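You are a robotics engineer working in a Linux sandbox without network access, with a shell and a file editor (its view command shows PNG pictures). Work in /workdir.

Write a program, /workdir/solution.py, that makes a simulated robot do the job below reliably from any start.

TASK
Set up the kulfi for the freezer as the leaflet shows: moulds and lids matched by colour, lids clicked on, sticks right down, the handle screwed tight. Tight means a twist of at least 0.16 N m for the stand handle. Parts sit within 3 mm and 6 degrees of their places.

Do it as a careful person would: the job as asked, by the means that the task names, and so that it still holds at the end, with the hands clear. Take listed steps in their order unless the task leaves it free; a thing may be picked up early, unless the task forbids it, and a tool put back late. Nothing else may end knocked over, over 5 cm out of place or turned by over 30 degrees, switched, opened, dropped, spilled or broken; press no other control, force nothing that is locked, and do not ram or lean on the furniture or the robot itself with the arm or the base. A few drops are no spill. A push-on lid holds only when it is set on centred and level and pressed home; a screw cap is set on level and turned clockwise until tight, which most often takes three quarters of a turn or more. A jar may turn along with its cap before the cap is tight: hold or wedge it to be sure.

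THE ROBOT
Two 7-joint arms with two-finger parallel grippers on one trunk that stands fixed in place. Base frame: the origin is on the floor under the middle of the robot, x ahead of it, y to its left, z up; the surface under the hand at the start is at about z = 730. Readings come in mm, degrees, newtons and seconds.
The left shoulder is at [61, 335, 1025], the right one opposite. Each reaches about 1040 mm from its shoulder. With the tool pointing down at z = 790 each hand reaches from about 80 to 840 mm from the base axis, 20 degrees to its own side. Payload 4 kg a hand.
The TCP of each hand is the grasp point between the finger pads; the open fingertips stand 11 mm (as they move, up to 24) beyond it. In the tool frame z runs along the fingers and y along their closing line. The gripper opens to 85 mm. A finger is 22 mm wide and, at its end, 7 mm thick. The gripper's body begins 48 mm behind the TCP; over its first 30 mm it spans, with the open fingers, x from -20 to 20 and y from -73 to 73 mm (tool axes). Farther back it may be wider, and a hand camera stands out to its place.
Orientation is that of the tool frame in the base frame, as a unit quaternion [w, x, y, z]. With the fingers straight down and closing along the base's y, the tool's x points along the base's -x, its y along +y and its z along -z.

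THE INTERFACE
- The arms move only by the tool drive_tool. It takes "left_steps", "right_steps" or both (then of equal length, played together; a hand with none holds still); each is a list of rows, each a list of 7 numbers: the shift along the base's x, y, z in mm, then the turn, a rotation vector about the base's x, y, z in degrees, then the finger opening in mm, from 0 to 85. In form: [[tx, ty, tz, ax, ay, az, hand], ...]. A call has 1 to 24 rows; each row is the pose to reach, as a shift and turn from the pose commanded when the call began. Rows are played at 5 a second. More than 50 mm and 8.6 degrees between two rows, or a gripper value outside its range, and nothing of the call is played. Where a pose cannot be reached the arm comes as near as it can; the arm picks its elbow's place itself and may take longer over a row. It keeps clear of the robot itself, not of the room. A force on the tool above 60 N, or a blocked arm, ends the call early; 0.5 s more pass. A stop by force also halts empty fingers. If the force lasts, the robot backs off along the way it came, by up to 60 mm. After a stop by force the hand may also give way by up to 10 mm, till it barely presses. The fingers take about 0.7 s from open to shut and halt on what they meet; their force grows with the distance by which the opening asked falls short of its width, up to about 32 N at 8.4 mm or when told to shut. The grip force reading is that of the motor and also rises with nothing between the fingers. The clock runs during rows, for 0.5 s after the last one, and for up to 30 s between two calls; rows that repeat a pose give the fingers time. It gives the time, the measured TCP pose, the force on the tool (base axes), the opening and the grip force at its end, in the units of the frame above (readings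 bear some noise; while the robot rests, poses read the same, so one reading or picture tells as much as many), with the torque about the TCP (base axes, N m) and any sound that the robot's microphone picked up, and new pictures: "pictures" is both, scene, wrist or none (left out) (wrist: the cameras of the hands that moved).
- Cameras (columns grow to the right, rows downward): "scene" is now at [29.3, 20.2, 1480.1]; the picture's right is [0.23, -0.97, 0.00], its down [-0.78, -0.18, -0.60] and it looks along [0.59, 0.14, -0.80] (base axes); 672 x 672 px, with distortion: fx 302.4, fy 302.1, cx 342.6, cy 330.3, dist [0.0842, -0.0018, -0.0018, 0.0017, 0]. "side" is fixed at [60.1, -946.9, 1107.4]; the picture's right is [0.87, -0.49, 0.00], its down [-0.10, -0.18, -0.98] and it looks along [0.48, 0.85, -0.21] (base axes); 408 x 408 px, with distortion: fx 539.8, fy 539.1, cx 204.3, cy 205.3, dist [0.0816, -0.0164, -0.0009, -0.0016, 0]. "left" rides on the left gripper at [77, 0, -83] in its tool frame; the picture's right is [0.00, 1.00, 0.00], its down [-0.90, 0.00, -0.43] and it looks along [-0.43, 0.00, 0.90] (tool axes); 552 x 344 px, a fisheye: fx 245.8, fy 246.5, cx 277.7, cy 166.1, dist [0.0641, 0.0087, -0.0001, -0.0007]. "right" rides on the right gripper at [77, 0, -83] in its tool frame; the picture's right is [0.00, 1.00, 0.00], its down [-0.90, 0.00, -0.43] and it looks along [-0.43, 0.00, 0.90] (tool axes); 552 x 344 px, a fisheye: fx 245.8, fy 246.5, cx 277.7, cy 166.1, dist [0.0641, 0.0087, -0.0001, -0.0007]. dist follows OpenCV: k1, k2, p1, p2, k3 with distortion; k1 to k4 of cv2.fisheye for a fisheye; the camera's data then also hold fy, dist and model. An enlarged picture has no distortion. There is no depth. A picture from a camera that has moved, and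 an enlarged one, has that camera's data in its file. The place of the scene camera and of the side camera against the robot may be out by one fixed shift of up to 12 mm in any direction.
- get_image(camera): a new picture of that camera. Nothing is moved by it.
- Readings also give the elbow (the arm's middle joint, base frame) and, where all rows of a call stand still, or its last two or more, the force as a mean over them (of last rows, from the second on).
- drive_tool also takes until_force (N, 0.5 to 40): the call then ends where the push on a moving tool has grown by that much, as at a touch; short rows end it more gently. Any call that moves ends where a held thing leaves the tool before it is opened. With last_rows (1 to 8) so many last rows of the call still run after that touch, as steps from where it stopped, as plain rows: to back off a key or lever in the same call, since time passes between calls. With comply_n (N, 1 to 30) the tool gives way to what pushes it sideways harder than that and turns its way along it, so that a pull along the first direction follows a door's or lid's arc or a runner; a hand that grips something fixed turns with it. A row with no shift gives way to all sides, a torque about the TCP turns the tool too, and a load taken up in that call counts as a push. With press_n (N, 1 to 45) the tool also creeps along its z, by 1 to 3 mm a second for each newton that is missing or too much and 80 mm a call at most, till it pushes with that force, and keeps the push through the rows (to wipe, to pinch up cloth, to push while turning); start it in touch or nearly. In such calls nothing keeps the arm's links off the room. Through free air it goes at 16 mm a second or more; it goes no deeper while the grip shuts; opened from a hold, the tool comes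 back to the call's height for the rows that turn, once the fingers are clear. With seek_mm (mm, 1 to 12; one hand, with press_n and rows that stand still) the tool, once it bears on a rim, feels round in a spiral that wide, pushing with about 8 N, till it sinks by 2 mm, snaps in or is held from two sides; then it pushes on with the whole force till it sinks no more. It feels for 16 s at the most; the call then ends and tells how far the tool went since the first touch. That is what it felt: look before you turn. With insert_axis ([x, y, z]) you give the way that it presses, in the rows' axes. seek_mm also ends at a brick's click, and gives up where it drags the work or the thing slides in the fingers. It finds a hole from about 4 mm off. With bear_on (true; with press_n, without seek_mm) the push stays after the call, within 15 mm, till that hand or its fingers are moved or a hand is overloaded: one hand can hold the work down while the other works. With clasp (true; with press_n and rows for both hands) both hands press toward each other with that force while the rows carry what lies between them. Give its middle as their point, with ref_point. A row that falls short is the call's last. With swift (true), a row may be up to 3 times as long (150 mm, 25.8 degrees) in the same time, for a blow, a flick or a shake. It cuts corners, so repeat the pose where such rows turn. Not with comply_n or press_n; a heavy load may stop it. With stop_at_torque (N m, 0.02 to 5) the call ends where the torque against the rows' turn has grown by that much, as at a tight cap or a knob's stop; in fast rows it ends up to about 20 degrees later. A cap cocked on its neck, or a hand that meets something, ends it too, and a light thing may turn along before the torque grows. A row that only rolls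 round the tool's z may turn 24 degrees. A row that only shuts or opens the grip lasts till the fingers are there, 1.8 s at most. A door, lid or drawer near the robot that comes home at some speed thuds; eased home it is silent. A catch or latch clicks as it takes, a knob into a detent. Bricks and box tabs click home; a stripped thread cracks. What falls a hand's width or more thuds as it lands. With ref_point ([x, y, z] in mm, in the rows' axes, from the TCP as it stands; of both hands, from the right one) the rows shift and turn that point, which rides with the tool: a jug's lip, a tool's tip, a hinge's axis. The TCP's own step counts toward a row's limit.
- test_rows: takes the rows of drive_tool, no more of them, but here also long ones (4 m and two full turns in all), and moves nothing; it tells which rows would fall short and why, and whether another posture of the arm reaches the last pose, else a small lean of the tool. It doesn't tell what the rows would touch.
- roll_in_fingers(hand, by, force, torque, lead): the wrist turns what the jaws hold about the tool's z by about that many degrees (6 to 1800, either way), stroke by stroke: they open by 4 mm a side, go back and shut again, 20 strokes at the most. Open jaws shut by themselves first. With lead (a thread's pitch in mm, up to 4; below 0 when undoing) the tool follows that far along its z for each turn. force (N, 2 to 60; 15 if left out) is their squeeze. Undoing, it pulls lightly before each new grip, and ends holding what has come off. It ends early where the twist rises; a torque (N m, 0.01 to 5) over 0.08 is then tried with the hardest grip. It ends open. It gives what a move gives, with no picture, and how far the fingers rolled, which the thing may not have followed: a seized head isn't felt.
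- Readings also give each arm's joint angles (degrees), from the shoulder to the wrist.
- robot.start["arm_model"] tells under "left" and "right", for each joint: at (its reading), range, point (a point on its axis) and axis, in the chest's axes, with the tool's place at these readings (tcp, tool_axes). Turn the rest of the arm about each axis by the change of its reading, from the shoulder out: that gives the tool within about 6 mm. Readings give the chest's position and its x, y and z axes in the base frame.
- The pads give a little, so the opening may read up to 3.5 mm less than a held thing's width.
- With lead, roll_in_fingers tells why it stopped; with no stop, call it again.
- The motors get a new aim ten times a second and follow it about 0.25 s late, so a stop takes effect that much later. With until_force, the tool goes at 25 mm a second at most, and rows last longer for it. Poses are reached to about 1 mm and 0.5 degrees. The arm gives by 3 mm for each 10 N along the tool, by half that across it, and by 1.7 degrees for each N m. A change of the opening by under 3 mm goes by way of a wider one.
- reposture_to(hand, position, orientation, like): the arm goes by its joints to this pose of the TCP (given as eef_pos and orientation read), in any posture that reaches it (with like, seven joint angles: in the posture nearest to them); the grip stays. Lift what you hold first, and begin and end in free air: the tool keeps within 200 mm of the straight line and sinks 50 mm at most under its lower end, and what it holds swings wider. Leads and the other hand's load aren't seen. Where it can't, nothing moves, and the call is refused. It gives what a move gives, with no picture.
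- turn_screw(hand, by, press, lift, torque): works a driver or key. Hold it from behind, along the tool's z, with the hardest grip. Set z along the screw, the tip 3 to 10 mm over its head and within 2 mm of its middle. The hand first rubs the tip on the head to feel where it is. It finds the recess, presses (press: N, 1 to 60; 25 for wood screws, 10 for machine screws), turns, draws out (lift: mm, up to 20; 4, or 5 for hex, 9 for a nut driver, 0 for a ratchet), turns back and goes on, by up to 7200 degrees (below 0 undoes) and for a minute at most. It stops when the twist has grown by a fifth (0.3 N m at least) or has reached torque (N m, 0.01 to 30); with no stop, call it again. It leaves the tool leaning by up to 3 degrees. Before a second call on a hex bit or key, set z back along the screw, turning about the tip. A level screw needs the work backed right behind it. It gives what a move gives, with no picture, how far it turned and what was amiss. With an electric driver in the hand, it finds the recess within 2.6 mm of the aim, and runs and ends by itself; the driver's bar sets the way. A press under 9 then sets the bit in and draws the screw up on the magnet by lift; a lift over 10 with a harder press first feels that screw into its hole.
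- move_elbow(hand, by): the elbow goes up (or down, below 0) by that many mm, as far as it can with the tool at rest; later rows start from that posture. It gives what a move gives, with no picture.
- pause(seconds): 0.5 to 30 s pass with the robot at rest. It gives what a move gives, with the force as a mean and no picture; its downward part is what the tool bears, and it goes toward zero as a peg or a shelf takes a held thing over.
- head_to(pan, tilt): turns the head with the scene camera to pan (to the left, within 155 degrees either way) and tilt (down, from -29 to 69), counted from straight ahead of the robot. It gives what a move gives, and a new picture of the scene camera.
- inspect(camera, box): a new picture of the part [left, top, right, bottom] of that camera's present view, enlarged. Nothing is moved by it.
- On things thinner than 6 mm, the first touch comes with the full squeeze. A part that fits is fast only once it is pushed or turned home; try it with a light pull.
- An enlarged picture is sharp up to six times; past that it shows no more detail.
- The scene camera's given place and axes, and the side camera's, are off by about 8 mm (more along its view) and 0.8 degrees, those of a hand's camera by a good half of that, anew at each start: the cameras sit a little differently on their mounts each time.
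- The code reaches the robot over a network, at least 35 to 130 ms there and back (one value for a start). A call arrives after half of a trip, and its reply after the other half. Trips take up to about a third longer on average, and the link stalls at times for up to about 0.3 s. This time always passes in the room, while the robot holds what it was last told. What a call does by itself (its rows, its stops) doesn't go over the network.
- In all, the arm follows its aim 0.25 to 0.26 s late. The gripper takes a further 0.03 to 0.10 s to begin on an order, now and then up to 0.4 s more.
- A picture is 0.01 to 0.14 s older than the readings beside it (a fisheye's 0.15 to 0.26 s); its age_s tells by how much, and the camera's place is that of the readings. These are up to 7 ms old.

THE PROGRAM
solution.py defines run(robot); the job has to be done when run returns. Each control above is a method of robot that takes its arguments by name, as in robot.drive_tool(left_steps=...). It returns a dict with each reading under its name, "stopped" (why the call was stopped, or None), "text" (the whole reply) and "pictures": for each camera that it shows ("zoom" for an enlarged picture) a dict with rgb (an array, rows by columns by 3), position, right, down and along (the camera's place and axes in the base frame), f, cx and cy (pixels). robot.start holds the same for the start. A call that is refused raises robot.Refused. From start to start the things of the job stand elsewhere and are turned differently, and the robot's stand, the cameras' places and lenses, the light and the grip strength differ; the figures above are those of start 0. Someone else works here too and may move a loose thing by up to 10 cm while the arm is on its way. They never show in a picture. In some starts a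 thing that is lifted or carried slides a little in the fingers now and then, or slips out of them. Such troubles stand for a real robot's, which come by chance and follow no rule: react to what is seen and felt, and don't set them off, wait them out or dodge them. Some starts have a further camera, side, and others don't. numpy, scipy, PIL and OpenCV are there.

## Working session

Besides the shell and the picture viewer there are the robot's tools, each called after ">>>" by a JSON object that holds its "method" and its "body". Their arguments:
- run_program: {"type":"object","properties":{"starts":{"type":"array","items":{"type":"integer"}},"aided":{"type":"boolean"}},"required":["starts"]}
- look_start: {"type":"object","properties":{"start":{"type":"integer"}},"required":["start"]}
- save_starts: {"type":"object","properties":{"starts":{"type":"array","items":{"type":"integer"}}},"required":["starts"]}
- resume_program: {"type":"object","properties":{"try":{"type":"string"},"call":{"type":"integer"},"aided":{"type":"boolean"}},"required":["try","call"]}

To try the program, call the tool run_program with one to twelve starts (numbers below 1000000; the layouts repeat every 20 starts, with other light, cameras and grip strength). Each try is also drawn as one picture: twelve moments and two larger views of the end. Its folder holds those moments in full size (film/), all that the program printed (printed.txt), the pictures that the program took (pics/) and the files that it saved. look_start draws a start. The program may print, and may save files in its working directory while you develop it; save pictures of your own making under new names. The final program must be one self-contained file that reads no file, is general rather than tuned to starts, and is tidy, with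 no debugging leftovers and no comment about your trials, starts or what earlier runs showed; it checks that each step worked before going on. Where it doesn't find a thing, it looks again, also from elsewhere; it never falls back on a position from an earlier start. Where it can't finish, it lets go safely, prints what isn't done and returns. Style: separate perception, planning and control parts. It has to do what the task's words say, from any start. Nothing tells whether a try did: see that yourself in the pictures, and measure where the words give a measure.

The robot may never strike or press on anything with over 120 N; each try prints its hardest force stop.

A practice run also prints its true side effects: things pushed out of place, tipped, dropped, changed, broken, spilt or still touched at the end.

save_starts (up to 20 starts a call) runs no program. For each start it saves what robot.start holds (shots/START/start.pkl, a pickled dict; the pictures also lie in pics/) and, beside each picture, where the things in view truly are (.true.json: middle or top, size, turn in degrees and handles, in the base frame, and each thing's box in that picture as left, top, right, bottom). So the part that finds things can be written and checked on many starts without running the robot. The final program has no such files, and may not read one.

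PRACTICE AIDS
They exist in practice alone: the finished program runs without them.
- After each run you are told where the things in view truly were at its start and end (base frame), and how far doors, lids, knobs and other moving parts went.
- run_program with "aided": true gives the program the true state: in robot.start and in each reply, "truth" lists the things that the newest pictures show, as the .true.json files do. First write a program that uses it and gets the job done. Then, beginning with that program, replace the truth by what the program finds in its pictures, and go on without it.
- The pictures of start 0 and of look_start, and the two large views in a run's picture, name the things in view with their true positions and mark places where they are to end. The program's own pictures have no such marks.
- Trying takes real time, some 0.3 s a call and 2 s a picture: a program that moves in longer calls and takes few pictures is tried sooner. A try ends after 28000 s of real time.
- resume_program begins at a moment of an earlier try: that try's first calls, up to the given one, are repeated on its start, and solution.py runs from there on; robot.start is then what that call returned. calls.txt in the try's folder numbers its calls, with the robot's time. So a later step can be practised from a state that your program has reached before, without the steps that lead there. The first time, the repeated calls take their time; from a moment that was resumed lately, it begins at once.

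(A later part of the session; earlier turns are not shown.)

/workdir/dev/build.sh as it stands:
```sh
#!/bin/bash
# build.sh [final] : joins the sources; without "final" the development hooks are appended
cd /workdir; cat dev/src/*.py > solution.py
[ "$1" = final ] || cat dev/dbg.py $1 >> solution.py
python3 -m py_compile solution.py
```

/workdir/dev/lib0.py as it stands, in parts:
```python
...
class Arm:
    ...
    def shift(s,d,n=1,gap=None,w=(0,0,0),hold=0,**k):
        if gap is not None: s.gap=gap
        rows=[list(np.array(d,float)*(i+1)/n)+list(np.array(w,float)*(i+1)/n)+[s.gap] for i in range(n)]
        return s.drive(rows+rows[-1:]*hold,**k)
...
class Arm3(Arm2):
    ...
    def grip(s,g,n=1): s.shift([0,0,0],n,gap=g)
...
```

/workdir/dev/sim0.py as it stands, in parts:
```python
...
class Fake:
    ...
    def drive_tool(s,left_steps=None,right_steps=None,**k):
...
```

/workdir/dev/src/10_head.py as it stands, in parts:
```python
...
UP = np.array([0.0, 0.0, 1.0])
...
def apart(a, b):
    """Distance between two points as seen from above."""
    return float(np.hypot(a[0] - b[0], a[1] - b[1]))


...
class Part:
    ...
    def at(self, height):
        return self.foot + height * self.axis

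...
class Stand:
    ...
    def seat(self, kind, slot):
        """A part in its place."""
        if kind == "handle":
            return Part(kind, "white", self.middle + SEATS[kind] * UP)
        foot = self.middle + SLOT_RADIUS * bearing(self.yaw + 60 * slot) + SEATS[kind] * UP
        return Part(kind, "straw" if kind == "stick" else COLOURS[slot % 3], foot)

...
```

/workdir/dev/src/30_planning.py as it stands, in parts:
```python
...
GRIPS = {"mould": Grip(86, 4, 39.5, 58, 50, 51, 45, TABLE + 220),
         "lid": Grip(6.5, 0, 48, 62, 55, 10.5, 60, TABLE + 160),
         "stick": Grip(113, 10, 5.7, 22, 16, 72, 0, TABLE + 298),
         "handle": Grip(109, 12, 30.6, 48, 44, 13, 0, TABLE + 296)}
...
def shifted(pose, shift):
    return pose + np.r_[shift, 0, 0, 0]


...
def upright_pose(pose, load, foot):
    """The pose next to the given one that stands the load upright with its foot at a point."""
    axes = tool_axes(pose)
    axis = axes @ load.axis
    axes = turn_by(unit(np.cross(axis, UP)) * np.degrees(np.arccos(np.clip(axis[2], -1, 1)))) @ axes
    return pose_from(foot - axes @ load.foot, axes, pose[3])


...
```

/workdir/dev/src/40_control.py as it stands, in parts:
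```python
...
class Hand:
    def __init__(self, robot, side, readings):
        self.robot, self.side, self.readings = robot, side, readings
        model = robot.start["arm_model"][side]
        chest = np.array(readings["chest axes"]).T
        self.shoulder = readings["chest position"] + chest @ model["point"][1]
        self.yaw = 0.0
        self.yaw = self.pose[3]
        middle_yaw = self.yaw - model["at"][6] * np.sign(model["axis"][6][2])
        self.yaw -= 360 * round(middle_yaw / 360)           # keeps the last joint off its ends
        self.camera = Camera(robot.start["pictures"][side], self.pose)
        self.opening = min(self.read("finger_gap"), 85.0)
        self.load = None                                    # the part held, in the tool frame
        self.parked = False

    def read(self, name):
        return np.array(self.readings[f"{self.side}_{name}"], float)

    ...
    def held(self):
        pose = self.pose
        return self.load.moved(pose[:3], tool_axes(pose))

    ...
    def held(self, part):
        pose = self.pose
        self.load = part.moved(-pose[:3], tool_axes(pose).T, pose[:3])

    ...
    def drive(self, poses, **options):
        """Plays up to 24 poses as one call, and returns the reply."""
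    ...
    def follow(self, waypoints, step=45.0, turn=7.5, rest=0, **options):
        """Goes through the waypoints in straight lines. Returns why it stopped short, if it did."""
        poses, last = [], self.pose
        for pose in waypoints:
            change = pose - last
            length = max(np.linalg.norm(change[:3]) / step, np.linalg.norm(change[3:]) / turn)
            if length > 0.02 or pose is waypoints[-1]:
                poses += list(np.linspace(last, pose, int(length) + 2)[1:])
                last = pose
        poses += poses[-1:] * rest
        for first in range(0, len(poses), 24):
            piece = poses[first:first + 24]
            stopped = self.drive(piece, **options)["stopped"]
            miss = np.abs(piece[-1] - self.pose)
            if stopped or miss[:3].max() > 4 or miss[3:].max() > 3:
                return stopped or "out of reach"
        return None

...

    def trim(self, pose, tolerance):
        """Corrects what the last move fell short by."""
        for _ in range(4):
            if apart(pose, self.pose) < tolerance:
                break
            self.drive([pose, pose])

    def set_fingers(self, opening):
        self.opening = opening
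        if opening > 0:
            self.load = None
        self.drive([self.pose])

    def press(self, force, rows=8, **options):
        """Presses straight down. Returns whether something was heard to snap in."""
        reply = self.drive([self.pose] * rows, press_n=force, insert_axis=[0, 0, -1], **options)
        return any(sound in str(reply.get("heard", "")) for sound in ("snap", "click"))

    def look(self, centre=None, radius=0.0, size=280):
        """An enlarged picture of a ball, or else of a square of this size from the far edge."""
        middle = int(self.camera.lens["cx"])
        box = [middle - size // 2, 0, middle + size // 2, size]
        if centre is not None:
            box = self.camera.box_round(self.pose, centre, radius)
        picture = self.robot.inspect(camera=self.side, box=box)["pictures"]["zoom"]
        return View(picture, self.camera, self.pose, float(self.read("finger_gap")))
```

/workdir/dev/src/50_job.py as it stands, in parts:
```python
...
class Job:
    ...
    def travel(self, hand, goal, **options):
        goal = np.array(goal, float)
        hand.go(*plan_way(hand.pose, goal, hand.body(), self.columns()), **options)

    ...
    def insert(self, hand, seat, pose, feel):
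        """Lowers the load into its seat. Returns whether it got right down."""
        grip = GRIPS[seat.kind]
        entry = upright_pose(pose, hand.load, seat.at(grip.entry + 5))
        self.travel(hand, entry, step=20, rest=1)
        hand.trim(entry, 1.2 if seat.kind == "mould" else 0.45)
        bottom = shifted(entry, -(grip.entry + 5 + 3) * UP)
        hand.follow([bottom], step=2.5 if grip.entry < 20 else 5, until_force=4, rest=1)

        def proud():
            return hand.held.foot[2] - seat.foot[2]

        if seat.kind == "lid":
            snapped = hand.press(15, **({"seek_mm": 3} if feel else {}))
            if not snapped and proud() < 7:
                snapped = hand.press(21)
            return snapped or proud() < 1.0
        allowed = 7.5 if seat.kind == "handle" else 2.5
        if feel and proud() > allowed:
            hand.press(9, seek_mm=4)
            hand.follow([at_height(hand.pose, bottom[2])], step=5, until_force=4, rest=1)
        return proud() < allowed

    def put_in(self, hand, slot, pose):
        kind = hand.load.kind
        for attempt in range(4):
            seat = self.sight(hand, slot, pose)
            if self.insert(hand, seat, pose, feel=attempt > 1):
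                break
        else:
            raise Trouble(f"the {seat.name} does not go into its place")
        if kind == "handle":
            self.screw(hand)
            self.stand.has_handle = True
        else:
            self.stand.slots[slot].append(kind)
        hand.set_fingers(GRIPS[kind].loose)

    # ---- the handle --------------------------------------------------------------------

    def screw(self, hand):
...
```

```bash
cd /workdir; cut -c1-330 runs/019_start2/log.txt | sed -n '151,215p' | sed 's/ Tz [-0-9.]* / /; s/stopped in row \([0-9]*\) ([a-z]* hand): the force on the tool changed.*/TOUCH \1/' | cut -c1-260; grep -n "out of reach" -B3 runs/019_start1/log.txt | cut -c1-330; tail -3 runs/019_start1/log.txt
```

```text
 202.9    fit [24] base(693.9,95.4,730.0 t0.0 s0.94) moved [-0.6  0.3  0. ] [0.94 0.85 0.91 0.85 0.87 1.   0.97] 
 202.9 << sight 
 202.9 >> insert left orange mould(747.6,62.5,735.0 t0.0 s0.00) [747.1  61.4 824.8  38.3  20.    0. ]
 205.8  drive l 8  -> [747.1  61.7 880.7  38.3  19.9   0.4] miss [0.  1.1 0.9] gap 39.3 F [ 0.1 -0.2 -1.5] elb [ 382  125 1200]
 209.0  drive l 13 {'until_force': 4} -> [748.2  63.6 823.8  38.3  19.9   0.4] miss [-1.1 -0.8 -1.2] gap 39.3 F [-0.2  0.  -0.7] elb [ 382  118 1186]
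 209.0 << insert 
 210.0  drive l 1  -> [748.2  63.5 824.1  38.4  19.9   0.3] miss [ 0.   0.1 -0.3] gap 50.0 F [0.2 0.3 0.2] elb [ 382  118 1186]
 210.0 << put_in 
 210.0 >> pick left pink lid(628.4,-71.5,731.4 t0.0 s0.93) [627.1 -70.1 756.6 -45.7  15.    0. ]
 216.8  drive l 18  -> [625.7 -70.2 799.  -45.9  14.8   0. ] miss [ 1.4  0.1 -0.6] gap 61.7 F [0.7 0.  0. ] elb [ 368  167 1257]
 216.8 LOOK 25
 216.8    fit [25] pink lid(628.5,-71.4,730.5 t0.0 s1.00) moved [ 0.1  0.1 -0.9] axis [0. 0.]
 219.3  drive l 6 {'until_force': 6} -> [628.4 -70.7 754.3 -45.4  15.2  -0.2] miss [-1.2  0.7  1.4] gap 61.7 F [-0.4  0.8 -0.6] elb [ 383  157 1235]
 221.0  drive l 1  -> [628.3 -70.8 754.2 -45.4  15.2  -0.2] miss [0.1 0.1 0.1] gap 47.4 F [-0.1  0.4 -0.4] elb [ 383  157 1235]
 221.0 << pick 
 221.0 >> put_in left 2 [636.9  66.4 838.  -35.1  15.    0. ]
 221.0 >> sight left 2 [636.9  66.4 838.  -35.1  15.    0. ]
 223.8  drive l 11  -> [588.6  99.  869.2 -35.3  15.1  -0. ] miss [ 0.5  1.4 -0.2] gap 47.4 F [ 0.1  0.2 -0.2] elb [ 307  269 1359]
 223.8 LOOK 26
 223.8    fit [26] pink lid(589.3,98.5,845.6 t1.4 s1.00) moved [0.1 0.1 1.2] axis [ 1.2 -0.6]
 223.8    fit [26] base(694.3,95.2,730.0 t0.0 s0.95) moved [ 0.5 -0.2  0. ] [0.95 0.87 0.7  0.79 0.92 0.89 0.92] 
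 223.8    fit [26] pink mould(637.7,66.3,735.8 t0.0 s0.76) moved [-0.3  0.3  0.8] axis [0. 0.]
 223.8 << sight 
 223.8 >> insert left pink lid(637.7,66.3,812.8 t0.0 s0.00) [636.9  66.4 838.  -35.1  15.    0. ]
 226.4  drive l 6  -> [637.5  68.  851.3 -34.7  16.5  -0. ] miss [-1.  -0.9  0.6] gap 47.4 F [-0.2  0.6 -0.2] elb [ 342  246 1325]
 227.3  drive l 2  -> [636.4  68.  852.3 -35.2  16.6  -0.1] miss [ 0.1 -0.9 -0.4] gap 47.4 F [-0.3  0.2  0.5] elb [ 335  249 1328]
 228.5  drive l 2  -> [635.7  66.9 851.5 -35.5  16.6   0.7] miss [0.8 0.2 0.4] gap 47.4 F [-0.6  0.5  0.2] elb [ 339  245 1327]
 229.5  drive l 2  -> [636.1  67.4 851.9 -35.3  16.1   0.3] miss [ 0.4 -0.3  0. ] gap 47.4 F [-0.3  0.1 -0.5] elb [ 339  246 1326]
 230.4  drive l 2  -> [636.4  67.4 852.3 -34.7  16.5  -0.1] miss [ 0.1 -0.3 -0.4] gap 47.4 F [0.  0.8 0.2] elb [ 337  247 1325]
 233.0  drive l 9 {'until_force': 4} -> [636.9  65.8 837.5 -35.3  16.2   0.3] miss [-0.4  1.3 -4.1] gap 47.4 F [ 0.6 -1.   0.5] elb [ 345  246 1318] heard: snap TOUCH 9
 235.1  drive l 8 {'press_n': 15, 'insert_axis': [0, 0, -1]} -> [639.4  64.7 834.4 -35.2  16.8   0.4] miss [-2.5  1.1  3.1] gap 47.4 F [-1.2  0.7 13.7] elb [ 346  239 1317]
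 235.1 << insert 
 236.9  drive l 1  -> [640.1  65.1 834.1 -35.2  16.8   0.4] miss [-0.7 -0.4  0.3] gap 54.9 F [-0.7 -0.8  0.1] elb [ 349  241 1317]
 236.9 << put_in 
 243.0  drive l 14  -> [ 397.4  431.2 1109.3   -0.3   24.7   -0. ] miss [ 2.6 -1.2 10.7] gap 54.9 F [0.6 0.  0.3] elb [ -19  314 1436]
 243.0 >> recover
 243.0 >> survey
 245.0  drive l 7  -> [ 519.7  479.9 1129.4    0.1   31.5   -0. ] miss [0.3 0.1 0.6] gap 85.1 F [ 0.6 -0.2  0. ] elb [  80  339 1447]
 245.0 LOOK 27
 247.5  drive l 9  -> [ 627.6  331.4 1091.5    0.1    8.3    0.1] miss [ 2.4 -1.4 -1.5] gap 85.1 F [ 0.1 -0.1 -0.5] elb [ 268  324 1386]
 247.5 LOOK 28
 250.0  drive l 9  -> [ 522.8  156.1 1130.2   -0.1   32.    -0.1] miss [-2.8  3.9 -0.2] gap 85.1 F [ 0.  -0.4  0.5] elb [  93  313 1442]
 250.0 LOOK 29
 252.3  drive l 8  -> [ 399.3  431.1 1119.5    0.2   25.1   -0.1] miss [ 0.7 -1.1  0.5] gap 85.1 F [-0.6 -0.4  0.9] elb [ -38  372 1433]
 255.4  drive r 11  -> [ 628.  -248.7 1087.5    0.1    8.    -0.2] miss [ 2.  -1.3  2.5] gap 85.3 F [ 0.  -0.6 -0.3] elb [ 277 -188 1357]
 255.4 LOOK 30
 257.9  drive r 8  -> [ 521.1 -161.6 1132.2   -0.2   32.     0.2] miss [-1.1  1.6 -2.2] gap 85.3 F [0.1 0.8 0.3] elb [  68 -276 1441]
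 257.9 LOOK 31
 260.7  drive r 8  -> [ 622.   -29.7 1079.6   -0.1    7.9    0.1] miss [-2.  -0.3  0.4] gap 85.3 F [ 0.4 -0.4 -0.2] elb [ 288 -123 1310]
 260.7 LOOK 32
 260.7    fit [27, 28, 29, 30, 31, 32] base(693.8,96.0,730.0 t0.0 s0.73) moved [ 1.3 -1.5  0. ] [0.73 0.93 0.85 0.9  0.92 0.91 0.92] 
 260.7 << survey stand [693.8   95.98 730.  ] 88.6 board 270 green lid(670.3,-247.6,730.6 t0.0 s0.95) green lid(860.8,-243.2,730.5 t0.0 s0.90) orange lid(772.4,-160.6,731.3 t0.0 s0.96) orange lid(632.9,-170.1,731.3 t0.0 s0.94) pink lid(782.2,-62.4,731.2 t0.0 s
 260.7 << recover 
 260.7 >> pick right green lid(670.3,-247.6,730.6 t0.0 s0.95) [ 668.4 -247.8  755.8    8.2   15.     0. ]
 292.7  drive r 12  -> [ 667.8 -247.   798.3    8.2   15.    -0.3] miss [ 0.6 -0.8 -0.7] gap 62.4 F [ 0.2 -0.6 -0.1] elb [ 350 -190 1293]
 292.7 LOOK 33
 292.7    fit [33] green lid(669.7,-248.3,730.2 t0.0 s1.00) moved [-0.6 -0.7 -0.4] axis [0. 0.]
 295.2  drive r 6 {'until_force': 6} -> [ 667.4 -249.8  755.8    8.1   15.     0.2] miss [ 0.4  1.3 -0.4] gap 62.4 F [ 0.3  0.4 -0.8] elb [ 371 -194 1272]
 296.9  drive r 1  -> [ 667.5 -249.6  756.2    8.1   15.     0.2] miss [-0.1 -0.2 -0.4] gap 47.2 F [-1.4 -0.6 -0.2] elb [ 371 -194 1272]
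 296.9 << pick 
 296.9 >> put_in right 3 [690.5  32.3 838.   20.3  15.    0. ]
 296.9 >> sight right 3 [690.5  32.3 838.   20.3  15.    0. ]
 300.1  drive r 13  -> [634.3  11.2 870.3  20.3  15.    0.1] miss [-0.2 -0.8  1. ] gap 47.2 F [-0.3  0.2  0.4] elb [ 274  -79 1283]
 300.1 LOOK 34
 300.1    fit [34] green lid(636.3,12.5,844.1 t0.9 s0.96) moved [ 0.1 -0.4 -0.2] axis [0.5 0.7]
182- 232.7 << put_in 
183- 232.7 >> pick left green lid(707.1,-90.6,730.9 t0.0 s0.96) [704.8 -89.1 756.5 -33.2  20.    0. ]
184- 238.8  drive l 14  -> [702.2 -89.5 787.  -33.2  19.1   0.1] miss [ 2.6  0.4 10.9] gap 61.9 F [ 0.1 -0.2  1. ] Tz 0.03 elb [ 414  177 1192]
185: 238.8 !! pick Trouble the left hand was stopped: out of reach
--
228- 315.4 << put_in 
229- 315.4 >> pick left orange lid(765.8,13.3,731.5 t0.0 s0.96) [763.3  14.4 757.  -24.4  20.    0. ]
230- 320.9  drive l 11  -> [761.2  15.8 789.1 -24.5  19.1  -0.3] miss [ 2.1 -1.4  9.4] gap 62.0 F [ 0.5  0.3 -0.7] Tz 0.0 elb [ 414  187 1205]
231: 320.9 !! pick Trouble the left hand was stopped: out of reach
<run_path>.Trouble: gave up

 416.7 real 951.2650809288025
```

```bash
cd /workdir; ls runs/019_start2 | grep -v "^v0" ; grep -n "" runs/019_start2/calls.txt | sed -n '100,116p' | cut -c1-420; sed -n '215,240p' runs/019_start2/log.txt | cut -c1-300
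```

```text
calls.txt
film
film.png
log.txt
pics
printed.txt
solution.py
100:100 235.1 s drive_tool
101:101 236.9 s drive_tool
102:102 243.0 s drive_tool
103:103 245.0 s drive_tool
104:104 245.1 s inspect
105:105 247.5 s drive_tool
106:106 247.6 s inspect
107:107 250.0 s drive_tool
108:108 250.1 s inspect
109:109 252.3 s drive_tool
110:110 255.4 s drive_tool
111:111 255.4 s inspect
112:112 257.9 s drive_tool
113:113 258.0 s inspect
114:114 260.7 s drive_tool
115:115 260.8 s inspect
116:116 292.7 s drive_tool
 300.1    fit [34] green lid(636.3,12.5,844.1 t0.9 s0.96) moved [ 0.1 -0.4 -0.2] axis [0.5 0.7]
 300.1    fit [34] base(693.4,95.9,730.0 t0.0 s0.92) moved [-0.4 -0.   0. ] [0.92 0.93 0.81 0.63 0.92 0.97 0.86] 
 300.1    fit [34] green mould(691.2,33.1,735.4 t0.0 s0.65) moved [0.2 0.2 0.4] axis [0. 0.]
 300.1 << sight 
 300.1 >> insert right green lid(691.2,33.1,812.8 t0.0 s0.00) [690.5  32.3 838.   20.3  15.    0. ]
 302.6  drive r 5  -> [688.6  31.  854.2  20.3  15.6   0.6] miss [0.4 0.5 0.3] gap 47.2 F [-0.2  0.6  0.9] Tz -0.02 elb [ 322  -79 1238]
 303.6  drive r 2  -> [689.   31.4 854.5  20.2  15.6   0.6] miss [-0.   0.1 -0. ] gap 47.2 F [ 0.1  0.  -0.2] Tz 0.01 elb [ 318  -78 1238]
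 306.0  drive r 9 {'until_force': 4} -> [688.9  31.2 839.4  20.2  15.8   0.6] miss [ 0.1  0.3 -3.4] gap 47.2 F [-0.1 -0.2  1.5] Tz 0.02 elb [ 321  -75 1234] heard: snap stopped in row 9 (right hand): the force on the tool changed by as much as was asked; the commanded pose now lies on the row's line
 308.2  drive r 8 {'press_n': 15, 'insert_axis': [0, 0, -1]} -> [690.9  31.9 836.8  20.2  16.5   0.7] miss [-2.  -0.7  2.6] gap 46.3 F [-2.5 -1.3 15.6] Tz 0.02 elb [ 320  -77 1232]
 308.2 << insert 
 309.6  drive r 1  -> [691.9  31.9 836.4  20.2  16.5   0.6] miss [-1.   0.   0.4] gap 54.8 F [ 0.1 -0.3  0.6] Tz 0.04 elb [ 320  -77 1232]
 309.6 << put_in 
 309.6 >> pick right orange lid(772.4,-160.6,731.3 t0.0 s0.96) [ 769.1 -161.4  757.1   13.8   25.     0. ]
 314.9  drive r 11  -> [ 765.  -160.8  785.9   13.7   24.2    0.1] miss [ 4.1 -0.6 12.4] gap 62.2 F [0.  0.3 0.4] Tz -0.04 elb [ 380 -166 1241]
 314.9 !! pick Trouble the right hand was stopped: out of reach
 314.9 >> recover
 314.9 >> survey
 318.7  drive r 16  -> [ 400.3 -429.7 1120.5    0.1   25.1    0.2] miss [-0.3 -0.3 -0.5] gap 62.2 F [ 0.  -0.1 -0.2] Tz -0.02 elb [ -43 -419 1423]
 320.7  drive l 7  -> [ 520.9  476.2 1131.9    0.2   32.2   -0.2] miss [-0.9  3.8 -1.9] gap 85.1 F [-0.1  0.4  0. ] Tz -0.01 elb [  82  330 1445]
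 320.7 LOOK 35
 323.2  drive l 9  -> [ 628.1  334.6 1088.9   -0.2    8.1    0.1] miss [ 1.9 -4.6  1.1] gap 85.1 F [-0.3 -0.2  0. ] Tz 0.03 elb [ 283  254 1377]
 323.2 !! survey Trouble the left hand was stopped: out of reach
 323.2 !! recover Trouble the left hand was stopped: out of reach
 323.2 Traceback (most recent call last):
  File "solution.py", line 1138, in do_all
    self.do_step(kind)
```

View /workdir/runs/019_start1/film.png

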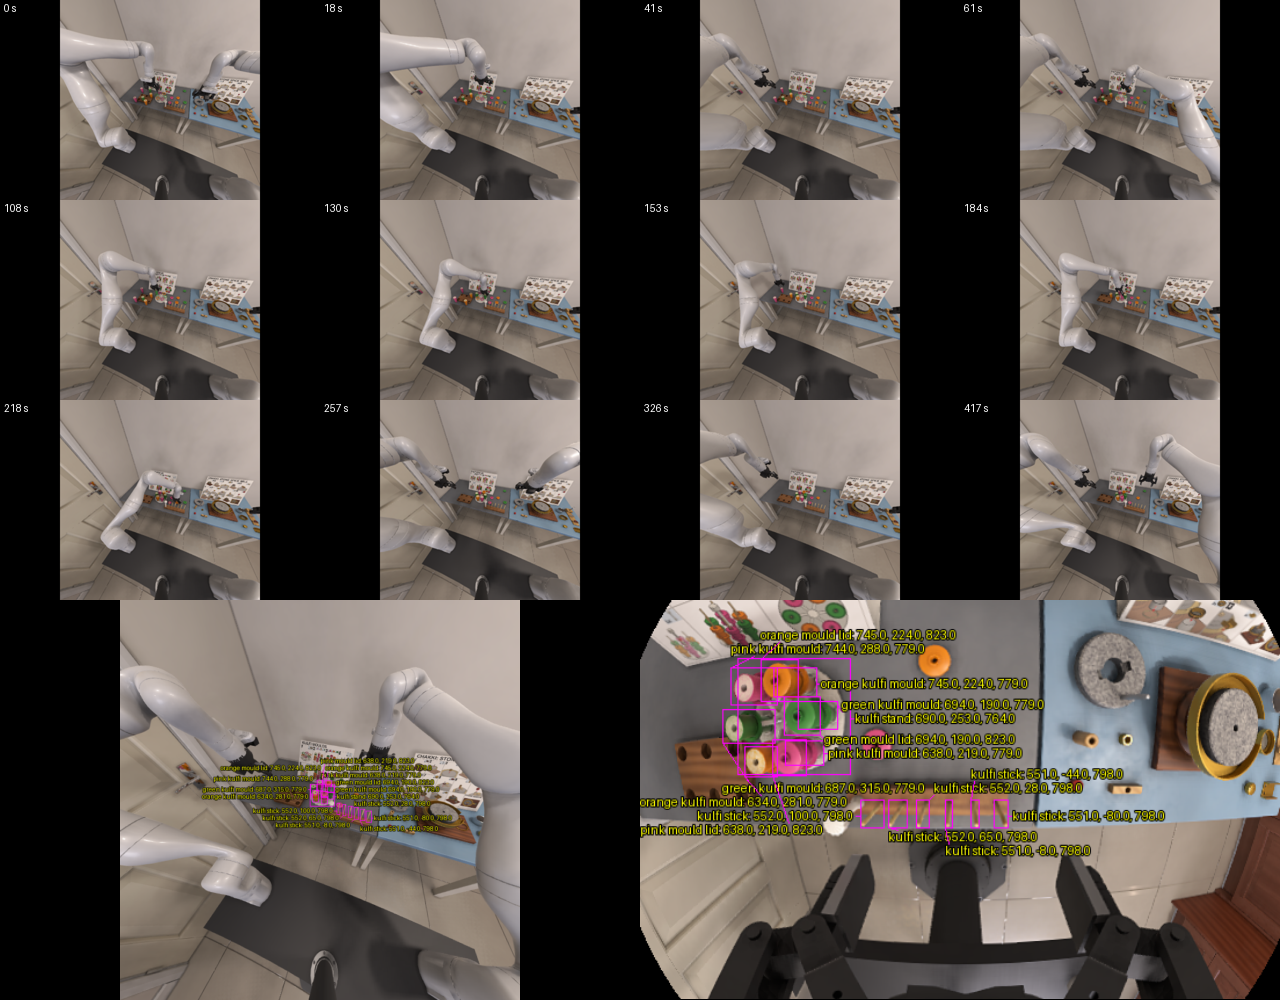

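```bash
cd /workdir; grep -rh "commanded" runs/*/printed.txt runs/*/log.txt | sed 's/.*\(stopped in\|the commanded\)/\1/' | sed 's/[0-9.]\+/N/g' | sort | uniq -c | sort -rn | head -20 | cut -c1-330; grep -n "cmd\|command" dev/lib0.py | head -20
```

```text
     14 the commanded pose now lies on the row's line, as far along as the tool got
     11 the commanded pose now lies on the row's line, as far along as t
      9 the commanded pose is now the measured one
      4 the commanded pose now lies on the row's line, as far along as the tool got"}
      3 the commanded pose now lies on the row's line, as far along as th
      1 the commanded pose now lies on the row's line, as far along as 
      1 the commanded pose is now the measured one'}
58:            if not l.startswith(('t:','left_','right_','chest','head pan')): print('    >>',l.replace('the commanded pose now lies on the row\'s line, as far along as the tool got','')[:200])
122:            if not l.startswith(('t:','left_','right_','chest','head pan')) and 'joints allow' not in l: print('    >>',l.replace('the commanded pose now lies on the row\'s line, as far along as the tool got','')[:200])
```

```bash
cd /workdir; grep -n "press_n" -A3 runs/01[0-6]_start0/printed.txt runs/00[5-9]_start0/printed.txt | cut -c1-240 | head -50
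```

```text
(no output)
```

```bash
cd /workdir; wc -l runs/*/printed.txt | head -20; grep -n -i "press" runs/0*_start0/solution.py | grep -v "def " | cut -c1-200 | head -30
```

```text
   48 runs/002_start0/printed.txt
   28 runs/003_start0/printed.txt
   45 runs/004_start0/printed.txt
   53 runs/005_start0/printed.txt
   26 runs/006_start0/printed.txt
   34 runs/007_start0/printed.txt
   15 runs/008_start0/printed.txt
   35 runs/009_start0/printed.txt
   36 runs/010_start0/printed.txt
   20 runs/011_start0/printed.txt
   26 runs/012_start0/printed.txt
   14 runs/013_start0/printed.txt
   21 runs/014_start0/printed.txt
   40 runs/015_start0/printed.txt
   43 runs/016_start0/printed.txt
   22 runs/017_start1/printed.txt
   22 runs/017_start14/printed.txt
   22 runs/017_start2/printed.txt
   22 runs/017_start5/printed.txt
   19 runs/018_start1/printed.txt
runs/009_start0/solution.py:8:        L.shift([0,0,0],8,press_n=f,insert_axis=[0,0,-1]); L.show('press %d'%f); 
runs/010_start0/solution.py:19:        L.shift([0,0,0],8,press_n=f,insert_axis=[0,0,-1]); L.show('press %d'%f); extra()
runs/011_start0/solution.py:23:        L.shift([0,0,0],6,press_n=f,insert_axis=[0,0,-1]); L.show('press %d'%f); print(L.p+off)
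runs/012_start0/solution.py:16:    L.shift([0,0,0],6,press_n=10,insert_axis=[0,0,-1]); L.show('press'); L.truth('stick',L.p)
runs/012_start0/solution.py:26:    L.shift([0,0,0],6,press_n=6); L.show('press'); print(L.p+off)
runs/015_start0/solution.py:13:        L.shift([0,0,0],8,press_n=pn); L.show('press %d'%pn)
runs/015_start0/solution.py:14:        L.shift([0,0,0],8,w=[0,0,-16],stop_at_torque=thr,press_n=pn); L.show('turn %.2f'%thr); L.truth('stand',L.p)
```

```bash
cd /workdir; cat > solution.py <<'EOF'
import numpy as np
def run(robot):
    def show(tag, r):
        ex=[l[:200] for l in r["text"].split("\n") if not l.startswith(("t:", "left_", "right_", "chest", "head pan")) and "joints allow" not in l]
        print(tag, r["t"], r["left_eef_pos"], r["left_wrist_force"], r["left_finger_gap"], ex)
    def d(tag, rows, **o): show(tag, robot.drive_tool(left_steps=rows, **o))
    show("start", robot.start)
    Z=lambda g,z=0:[0,0,z,0,0,0,g]
    d("press", [Z(0)]*8, press_n=15, insert_axis=[0,0,-1])
    show("pause", robot.pause(seconds=1))
    d("zero", [Z(0)]*3)
    d("open", [Z(55)])
    show("pause", robot.pause(seconds=1))
    d("zero", [Z(55)]*3)
    d("up20", [Z(55,10),Z(55,20),Z(55,20)])
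    show("pause", robot.pause(seconds=1))
    d("up20", [Z(55,10),Z(55,20),Z(55,20)])
    d("side", [[0,40*k,0,0,0,0,55] for k in (1,2,3)])
    show("pause", robot.pause(seconds=.5))
    show("pause", robot.pause(seconds=1))
    d("side", [[0,-40*k,0,0,0,0,55] for k in (1,2,3,3,3,3)])
    show("pause", robot.pause(seconds=.5))
    show("pause", robot.pause(seconds=1))
EOF
```

```text
(no output)
```

>>> {"method": "resume_program", "body": {"try": "019_start2", "call": 99}}

```text
start 2: the program ran to its end; ended at 256 s after 15 calls; force stops 0; side effects: none; picture: runs/020_start2/film.png
truly, at the start (base frame, mm): kulfi stand middle [694.0, 95.0, 764.0], turned -91.0 degrees; green kulfi mould middle [650.0, 318.0, 779.0], turned -90.0 degrees; kulfi stick middle [544.0, -69.0, 798.0], turned -87.0 degrees; orange kulfi mould middle [545.0, 160.0, 774.0], turned 106.0 degrees; kulfi stick middle [546.0, -105.0, 798.0], turned -87.0 degrees; pink kulfi mould middle [530.0, 484.0, 774.0], turned 147.0 degrees; kulfi stick middle [549.0, -141.0, 798.0], turned -87.0 degrees; green kulfi mould middle [560.0, 318.0, 779.0], turned -90.0 degrees; kulfi stick middle [551.0, -177.0, 798.0], turned -87.0 degrees; orange kulfi mould middle [717.0, 254.0, 774.0], turned -77.0 degrees; kulfi stick middle [553.0, -212.0, 798.0], turned -87.0 degrees; pink kulfi mould middle [773.0, 369.0, 774.0], turned 30.0 degrees; kulfi stick middle [555.0, -248.0, 798.0], turned -87.0 degrees; green mould lid middle [670.0, -248.0, 739.0], turned -72.0 degrees; orange mould lid middle [633.0, -171.0, 739.0], turned -177.0 degrees; pink mould lid middle [782.0, -63.0, 739.0], turned -53.0 degrees
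truly, at the end (base frame, mm): kulfi stand middle [694.0, 95.0, 764.0], turned -91.0 degrees; green kulfi mould middle [692.0, 33.0, 779.0], turned -114.0 degrees; kulfi stick middle [544.0, -69.0, 798.0], turned -87.0 degrees; orange kulfi mould middle [641.0, 127.0, 779.0], turned 99.0 degrees; kulfi stick middle [546.0, -105.0, 798.0], turned -87.0 degrees; pink kulfi mould middle [639.0, 66.0, 779.0], turned 52.0 degrees; kulfi stick middle [549.0, -141.0, 798.0], turned -87.0 degrees; green kulfi mould middle [695.0, 158.0, 779.0], turned -104.0 degrees; kulfi stick middle [551.0, -177.0, 798.0], turned -87.0 degrees; orange kulfi mould middle [749.0, 63.0, 779.0], turned -33.0 degrees; kulfi stick middle [553.0, -212.0, 798.0], turned -87.0 degrees; pink kulfi mould middle [749.0, 126.0, 779.0], turned 10.0 degrees; kulfi stick middle [555.0, -248.0, 798.0], turned -87.0 degrees; green mould lid middle [670.0, -248.0, 739.0], turned -72.0 degrees; orange mould lid middle [633.0, -171.0, 739.0], turned -177.0 degrees; pink mould lid middle [782.0, -63.0, 739.0], turned -53.0 degrees
start 233.0 [637.1, 65.6, 837.5] [1.1, 0.3, 1.7] 47.4 ['heard: snap', "stopped in row 9 (left hand): the force on the tool changed by as much as was asked; the commanded pose now lies on the row's line, as far along as the tool got"]
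press 235.1 [639.3, 64.9, 834.2] [-1.9, 1.8, 13.9] 47.4 []
pause 236.7 [639.6, 65.1, 833.3] [-1.3, 1.0, 12.8] 47.4 []
zero 237.9 [639.6, 65.1, 833.3] [-0.7, 0.8, 12.8] 47.4 []
open 239.7 [639.4, 65.1, 833.4] [0.0, 0.9, -0.9] 54.8 []
pause 241.2 [639.4, 65.1, 833.5] [0.4, 0.1, -0.3] 54.8 []
zero 242.4 [639.4, 65.1, 833.5] [-0.4, 0.0, 0.4] 54.8 []
up20 243.6 [636.9, 66.4, 844.9] [-0.4, -0.2, -0.4] 54.8 []
pause 245.2 [636.7, 66.4, 844.5] [-0.1, -0.1, 0.0] 54.8 []
up20 246.3 [637.2, 65.9, 864.2] [-0.8, -0.6, 0.0] 54.8 []
side 248.2 [638.2, 183.9, 863.7] [0.0, 0.5, 0.0] 54.8 []
pause 249.3 [638.2, 183.9, 863.8] [0.7, 0.5, -0.3] 54.8 []
pause 250.9 [638.2, 183.9, 863.8] [0.6, 0.2, -0.7] 54.8 []
side 253.4 [636.4, 65.1, 862.1] [-0.5, 0.6, -0.1] 54.8 []
pause 254.5 [636.3, 64.9, 862.6] [-0.1, -0.1, -0.6] 54.8 []
pause 256.1 [636.3, 64.9, 862.5] [-0.5, 0.7, 0.8] 54.8 []
```

```bash
cd /workdir; cat > solution.py <<'EOF'
import numpy as np
from scipy.spatial.transform import Rotation as Ro
np.set_printoptions(suppress=True,precision=1,linewidth=200)
def run(robot):
    S={}
    def d(rows, **o):
        r=robot.drive_tool(left_steps=np.array(rows,float).tolist(), **o); S['p']=np.array(r['left_eef_pos']); S['R']=Ro.from_quat(np.roll(r['left_orientation'],-1)); return r
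    def foot(): return S['p']+S['R'].apply(S['off'])
    d([[0,0,0,0,0,0,55]])
    d([[0,0,40*k,0,0,0,55] for k in (1,2,3,4,5)])
    S['off']=S['R'].inv().apply([0,0,-123.])
    rng=np.random.default_rng(0)
    home=foot()
    for mode in ("stage5","stage3","place"):
      for t in range(6):
        goal=home+np.r_[rng.uniform(-60,60),rng.uniform(0,120),-20]
        v=goal+[0,0,20]-foot(); a=rng.uniform(-15,15)
        d([[*(v*k/5),0,0,a*k/5,55] for k in range(1,6)]+[[*(v+[0,0,-8]),0,0,a,55]]*2)
        out=[(foot()-goal)[:2]]
        dz={"stage5":-5,"stage3":-3,"place":0}[mode]
        for s in range(3):
            e=goal-foot(); d([[e[0],e[1],dz,0,0,0,55]]*2); out.append((foot()-goal)[:2])
        d([[0,0,-2.5*k,0,0,0,55] for k in (1,2,2)],until_force=4); out.append((foot()-goal)[:2])
        d([[0,0,-2.5*k,0,0,0,55] for k in (1,2,3,4,4)],until_force=4); out.append((foot()-goal)[:2])
        print(mode,*out)
EOF
```

```text
(no output)
```

>>> {"method": "resume_program", "body": {"try": "019_start2", "call": 99}}

```text
start 2: the program ran to its end; ended at 375 s after 110 calls; force stops 0; side effects: none; picture: runs/021_start2/film.png
truly, at the start (base frame, mm): kulfi stand middle [694.0, 95.0, 764.0], turned -91.0 degrees; green kulfi mould middle [650.0, 318.0, 779.0], turned -90.0 degrees; kulfi stick middle [544.0, -69.0, 798.0], turned -87.0 degrees; orange kulfi mould middle [545.0, 160.0, 774.0], turned 106.0 degrees; kulfi stick middle [546.0, -105.0, 798.0], turned -87.0 degrees; pink kulfi mould middle [530.0, 484.0, 774.0], turned 147.0 degrees; kulfi stick middle [549.0, -141.0, 798.0], turned -87.0 degrees; green kulfi mould middle [560.0, 318.0, 779.0], turned -90.0 degrees; kulfi stick middle [551.0, -177.0, 798.0], turned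 -87.0 degrees; orange kulfi mould middle [717.0, 254.0, 774.0], turned -77.0 degrees; kulfi stick middle [553.0, -212.0, 798.0], turned -87.0 degrees; pink kulfi mould middle [773.0, 369.0, 774.0], turned 30.0 degrees; kulfi stick middle [555.0, -248.0, 798.0], turned -87.0 degrees; green mould lid middle [670.0, -248.0, 739.0], turned -72.0 degrees; orange mould lid middle [633.0, -171.0, 739.0], turned -177.0 degrees; pink mould lid middle [782.0, -63.0, 739.0], turned -53.0 degrees
truly, at the end (base frame, mm): kulfi stand middle [694.0, 95.0, 764.0], turned -91.0 degrees; green kulfi mould middle [692.0, 33.0, 779.0], turned -114.0 degrees; kulfi stick middle [544.0, -69.0, 798.0], turned -87.0 degrees; orange kulfi mould middle [641.0, 127.0, 779.0], turned 99.0 degrees; kulfi stick middle [546.0, -105.0, 798.0], turned -87.0 degrees; pink kulfi mould middle [639.0, 66.0, 779.0], turned 54.0 degrees; kulfi stick middle [549.0, -141.0, 798.0], turned -87.0 degrees; green kulfi mould middle [695.0, 158.0, 779.0], turned -104.0 degrees; kulfi stick middle [551.0, -177.0, 798.0], turned -87.0 degrees; orange kulfi mould middle [748.0, 63.0, 779.0], turned -33.0 degrees; kulfi stick middle [553.0, -212.0, 798.0], turned -87.0 degrees; pink kulfi mould middle [749.0, 126.0, 779.0], turned 10.0 degrees; kulfi stick middle [555.0, -248.0, 798.0], turned -87.0 degrees; green mould lid middle [670.0, -248.0, 739.0], turned -72.0 degrees; orange mould lid middle [633.0, -171.0, 739.0], turned -177.0 degrees; pink mould lid middle [782.0, -63.0, 739.0], turned -53.0 degrees
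stage5 [ 1.1 -1.5] [0.1 0.5] [ 0.1 -0.8] [0.1 0.5] [0.5 0.1] [0.4 1.1]
stage5 [ 1.2 -0.1] [-0.5 -0.3] [-0.3  0.9] [ 0.1 -0.3] [ 0.2 -0.4] [ 0.4 -0.6]
stage5 [-1.5  1. ] [0.5 0.4] [ 0.6 -1.3] [-1.2  0.2] [-1.2 -0. ] [-1.4 -1.5]
stage5 [0.9 2.4] [ 0.5 -0.3] [-0.7  0.8] [ 0.6 -0.4] [ 0.4 -0.5] [ 0.4 -0.4]
stage5 [-0.4 -1.8] [-0.7  0.2] [0.6 0.3] [-0.3  0.1] [-0.2 -0.3] [0.3 0.2]
stage5 [-0.3 -0.5] [ 0.1 -0.4] [0.5 0.7] [ 0.  -0.6] [-0.2  0.4] [-0.8 -0.1]
stage3 [1.  1.4] [-0.8  0. ] [ 0.6 -1. ] [0.3 0.5] [0.1 0.3] [-0.3  1.1]
stage3 [ 0.  -0.6] [ 0.2 -0.7] [-0.1  0.4] [-1.  -1.1] [-1.2 -0.9] [-0.9 -0.7]
stage3 [ 0.5 -0.2] [0.2 0.4] [ 0.6 -0.5] [-0.7  0.4] [-0.9  0.5] [-0.4  0.3]
stage3 [-0.5 -0.7] [0.4 0.3] [0.2 0.1] [-0.   0.1] [-0.2 -0. ] [-0.4 -0.1]
stage3 [-0.5  0.7] [ 0.7 -0.5] [0.4 0.8] [-0.4 -0.5] [-0.3 -0.5] [-0.3 -0.6]
stage3 [-0.3 -0.7] [0.6 0.7] [0.3 0.1] [-0.6 -0.3] [-1.2  0.9] [-0.4 -0.4]
place [-0.8  0.3] [0.2 1. ] [ 0.4 -0.5] [ 0.4 -0.4] [-0.6  0.3] [0.3 0.5]
place [ 0.1 -0.2] [ 0.1 -0.2] [-0.5  0.5] [-0.2  0.6] [-0.2 -0.4] [-0.  -0.7]
place [0.1 0.4] [ 0.  -0.5] [0.3 0.5] [-1.  -0.6] [-0.1  0.3] [-0.3  0.1]
place [-0.2 -0.6] [-0.2  0.1] [-0.2  0.2] [ 1.  -0.7] [-0.6 -0.1] [0.6 0.3]
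place [-0.8 -1. ] [0.1 0.4] [-0.   0.3] [-0.   0.3] [-0.   0.4] [ 0.3 -0.6]
place [0.5 0.6] [0.5 0.5] [-0.7 -0.6] [ 0.4 -0.4] [-0.  -0.8] [ 0.4 -0.2]
```

```bash
cd /workdir/dev; python3 - <<'EOF'
import re
p='src/40_control.py'; s=open(p).read()
s=s.replace('''        self.parked = False

    def read''','''        self.parked = False
        self.heard_snap = False

    def read''')
s=s.replace('''        self.parked = False
        self.yaw = min(''','''        self.parked = False
        self.heard_snap |= any(sound in str(reply.get("heard")) for sound in ("snap", "click"))
        self.yaw = min(''')
s=s.replace('''            if stopped or miss[:3].max() > 4 or miss[3:].max() > 3:''','''            if stopped or miss[:3].max() > 12 or miss[3:].max() > 4:''')
a=s.index('    def trim'); b=s.index('    def set_fingers')
s=s[:a]+'''    def shift(self, *shifts, **options):
        """Plays shifts from the present pose as one call. Returns why it stopped, if it did."""
        pose = self.pose
        return self.drive([shifted(pose, shift) for shift in shifts], **options)["stopped"]

    def trim(self, foot, tolerance):
        """Brings the load's foot over a point, more exactly than a single move does."""
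        for _ in range(5):
            if apart(foot, self.held.foot) < tolerance:
                break
            self.shift(*[foot - self.held.foot] * 2)

'''+s[b:]
a=s.index('    def press'); b=s.index('    def look')
s=s[:a]+'''    def press(self, force, rows=8, **options):
        """Presses straight down."""
        self.drive([self.pose] * rows, press_n=force, insert_axis=[0, 0, -1], **options)

'''+s[b:]
open(p,'w').write(s)
p='src/50_job.py'; s=open(p).read()
a=s.index('        entry = upright_pose(pose, hand.load, seat.at(grip.entry + 5))'); b=s.index('    def put_in')
s=s[:a]+'''        entry = seat.at(grip.entry + 4)
        self.travel(hand, upright_pose(pose, hand.load, entry), step=20, rest=1)
        hand.trim(entry, 1.2 if seat.kind == "mould" else 0.5)
        hand.heard_snap = False

        def proud():
            return hand.held.foot[2] - seat.foot[2]

        def lower():
            hand.follow([shifted(hand.pose, -(proud() + 3) * UP)], step=2.5 if grip.entry < 20 else 5,
                        until_force=4, rest=1)

        lower()
        if seat.kind == "lid":
            if not hand.heard_snap:
                hand.press(15, **({"seek_mm": 3} if feel else {}))
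            if not hand.heard_snap and proud() < 7:
                hand.press(21)
            return hand.heard_snap or proud() < 1.0
        allowed = 7.5 if seat.kind == "handle" else 2.5
        if feel and proud() > allowed:
            hand.press(9, seek_mm=4)
            lower()
        return proud() < allowed

'''+s[b:]
s=s.replace('''        hand.set_fingers(GRIPS[kind].loose)

    # ---- the handle''','''        hand.set_fingers(GRIPS[kind].loose)
        hand.shift(15 * UP, 35 * UP)

    # ---- the handle''')
open(p,'w').write(s)
EOF
./build.sh
```

```text
(no output)
```

>>> {"method": "run_program", "body": {"starts": [9,16], "aided": true}}

```text
start 9: the program ran to its end; ended at 504 s after 249 calls; force stops 0; side effects: kulfi handle is still touched; picture: runs/022_start9/film.png
truly, at the start (base frame, mm): kulfi stand middle [690.0, 240.0, 764.0], turned -90.0 degrees; green kulfi mould middle [650.0, 468.0, 779.0], turned -90.0 degrees; kulfi stick middle [585.0, 71.0, 798.0], turned -93.0 degrees; orange kulfi mould middle [554.0, 285.0, 774.0], turned 29.0 degrees; kulfi stick middle [583.0, 35.0, 798.0], turned -93.0 degrees; pink kulfi mould middle [625.0, 623.0, 774.0], turned -9.0 degrees; kulfi stick middle [581.0, -1.0, 798.0], turned -93.0 degrees; green kulfi mould middle [560.0, 468.0, 779.0], turned -90.0 degrees; kulfi stick middle [580.0, -37.0, 798.0], turned -93.0 degrees; orange kulfi mould middle [650.0, 390.0, 779.0], turned -90.0 degrees; kulfi stick middle [578.0, -73.0, 798.0], turned -93.0 degrees; pink kulfi mould middle [741.0, 427.0, 774.0], turned -114.0 degrees; kulfi stick middle [576.0, -109.0, 798.0], turned -93.0 degrees; green mould lid middle [654.0, -93.0, 739.0], turned -109.0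 degrees; orange mould lid middle [670.0, 12.0, 739.0], turned -66.0 degrees; pink mould lid middle [757.0, 78.0, 739.0], turned 16.0 degrees
truly, at the end (base frame, mm): kulfi stand middle [689.0, 241.0, 764.0], turned -26.0 degrees; green kulfi mould middle [632.0, 270.0, 779.0], turned -40.0 degrees; kulfi stick middle [730.0, 312.0, 738.0], turned -51.0 degrees; orange kulfi mould middle [636.0, 206.0, 779.0], turned 93.0 degrees; kulfi stick middle [685.0, 305.0, 822.0], turned 22.0 degrees; pink kulfi mould middle [694.0, 177.0, 779.0], turned -26.0 degrees; kulfi stick middle [694.0, 177.0, 822.0], turned 22.0 degrees; green kulfi mould middle [745.0, 214.0, 779.0], turned -55.0 degrees; kulfi stick middle [636.0, 206.0, 822.0], turned 33.0 degrees; orange kulfi mould middle [742.0, 276.0, 779.0], turned -44.0 degrees; kulfi stick middle [745.0, 214.0, 822.0], turned 10.0 degrees; pink kulfi mould middle [685.0, 305.0, 779.0], turned -107.0 degrees; kulfi stick middle [632.0, 270.0, 822.0], turned 15.0 degrees; green mould lid middle [632.0, 270.0, 823.0], turned -11.0 degrees; orange mould lid middle [742.0, 276.0, 823.0], turned -37.0 degrees; pink mould lid middle [685.0, 305.0, 823.0], turned 110.0 degrees
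~~~~~~^^
Refused: the rows must be a list of 1 to 24 entries

start 16: the program ran to its end; ended at 629 s after 313 calls; force stops 0; side effects: kulfi handle is still touched; picture: runs/022_start16/film.png
truly, at the start (base frame, mm): kulfi stand middle [605.0, 244.0, 764.0], turned 5.0 degrees; green kulfi mould middle [710.0, 432.0, 774.0], turned -45.0 degrees; kulfi stick middle [540.0, 69.0, 798.0], turned -88.0 degrees; orange kulfi mould middle [537.0, 411.0, 779.0], turned -94.0 degrees; kulfi stick middle [541.0, 34.0, 798.0], turned -88.0 degrees; pink kulfi mould middle [547.0, 567.0, 779.0], turned -94.0 degrees; kulfi stick middle [543.0, -3.0, 798.0], turned -88.0 degrees; green kulfi mould middle [542.0, 489.0, 779.0], turned -94.0 degrees; kulfi stick middle [544.0, -38.0, 798.0], turned -88.0 degrees; orange kulfi mould middle [627.0, 405.0, 779.0], turned -94.0 degrees; kulfi stick middle [545.0, -74.0, 798.0], turned -88.0 degrees; pink kulfi mould middle [677.0, 635.0, 774.0], turned 157.0 degrees; kulfi stick middle [546.0, -110.0, 798.0], turned -88.0 degrees; green mould lid middle [690.0, -74.0, 739.0], turned -108.0 degrees; orange mould lid middle [641.0, 0.0, 739.0], turned -175.0 degrees; pink mould lid middle [757.0, 92.0, 739.0], turned -10.0 degrees
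truly, at the end (base frame, mm): kulfi stand middle [606.0, 243.0, 765.0], turned 56.0 degrees; green kulfi mould middle [570.0, 190.0, 779.0], turned -14.0 degrees; kulfi stick middle [668.0, 240.0, 823.0], turned 21.0 degrees; orange kulfi mould middle [577.0, 299.0, 779.0], turned -57.0 degrees; kulfi stick middle [642.0, 343.0, 733.0], turned 50.0 degrees; pink kulfi mould middle [668.0, 240.0, 780.0], turned -94.0 degrees; kulfi stick middle [569.0, 190.0, 823.0], turned 3.0 degrees; green kulfi mould middle [640.0, 295.0, 780.0], turned -137.0 degrees; kulfi stick middle [640.0, 295.0, 823.0], turned 15.0 degrees; orange kulfi mould middle [633.0, 186.0, 780.0], turned -76.0 degrees; kulfi stick middle [542.0, 247.0, 823.0], turned -3.0 degrees; pink kulfi mould middle [542.0, 247.0, 779.0], turned -150.0 degrees; kulfi stick middle [628.0, 278.0, 768.0], turned -150.0 degrees; green mould lid middle [570.0, 190.0, 823.0], turned -45.0 degrees; orange mould lid middle [577.0, 299.0, 823.0], turned -98.0 degrees; pink mould lid middle [668.0, 240.0, 824.0], turned 38.0 degrees
~~~~~~^^
Refused: the rows must be a list of 1 to 24 entries
```

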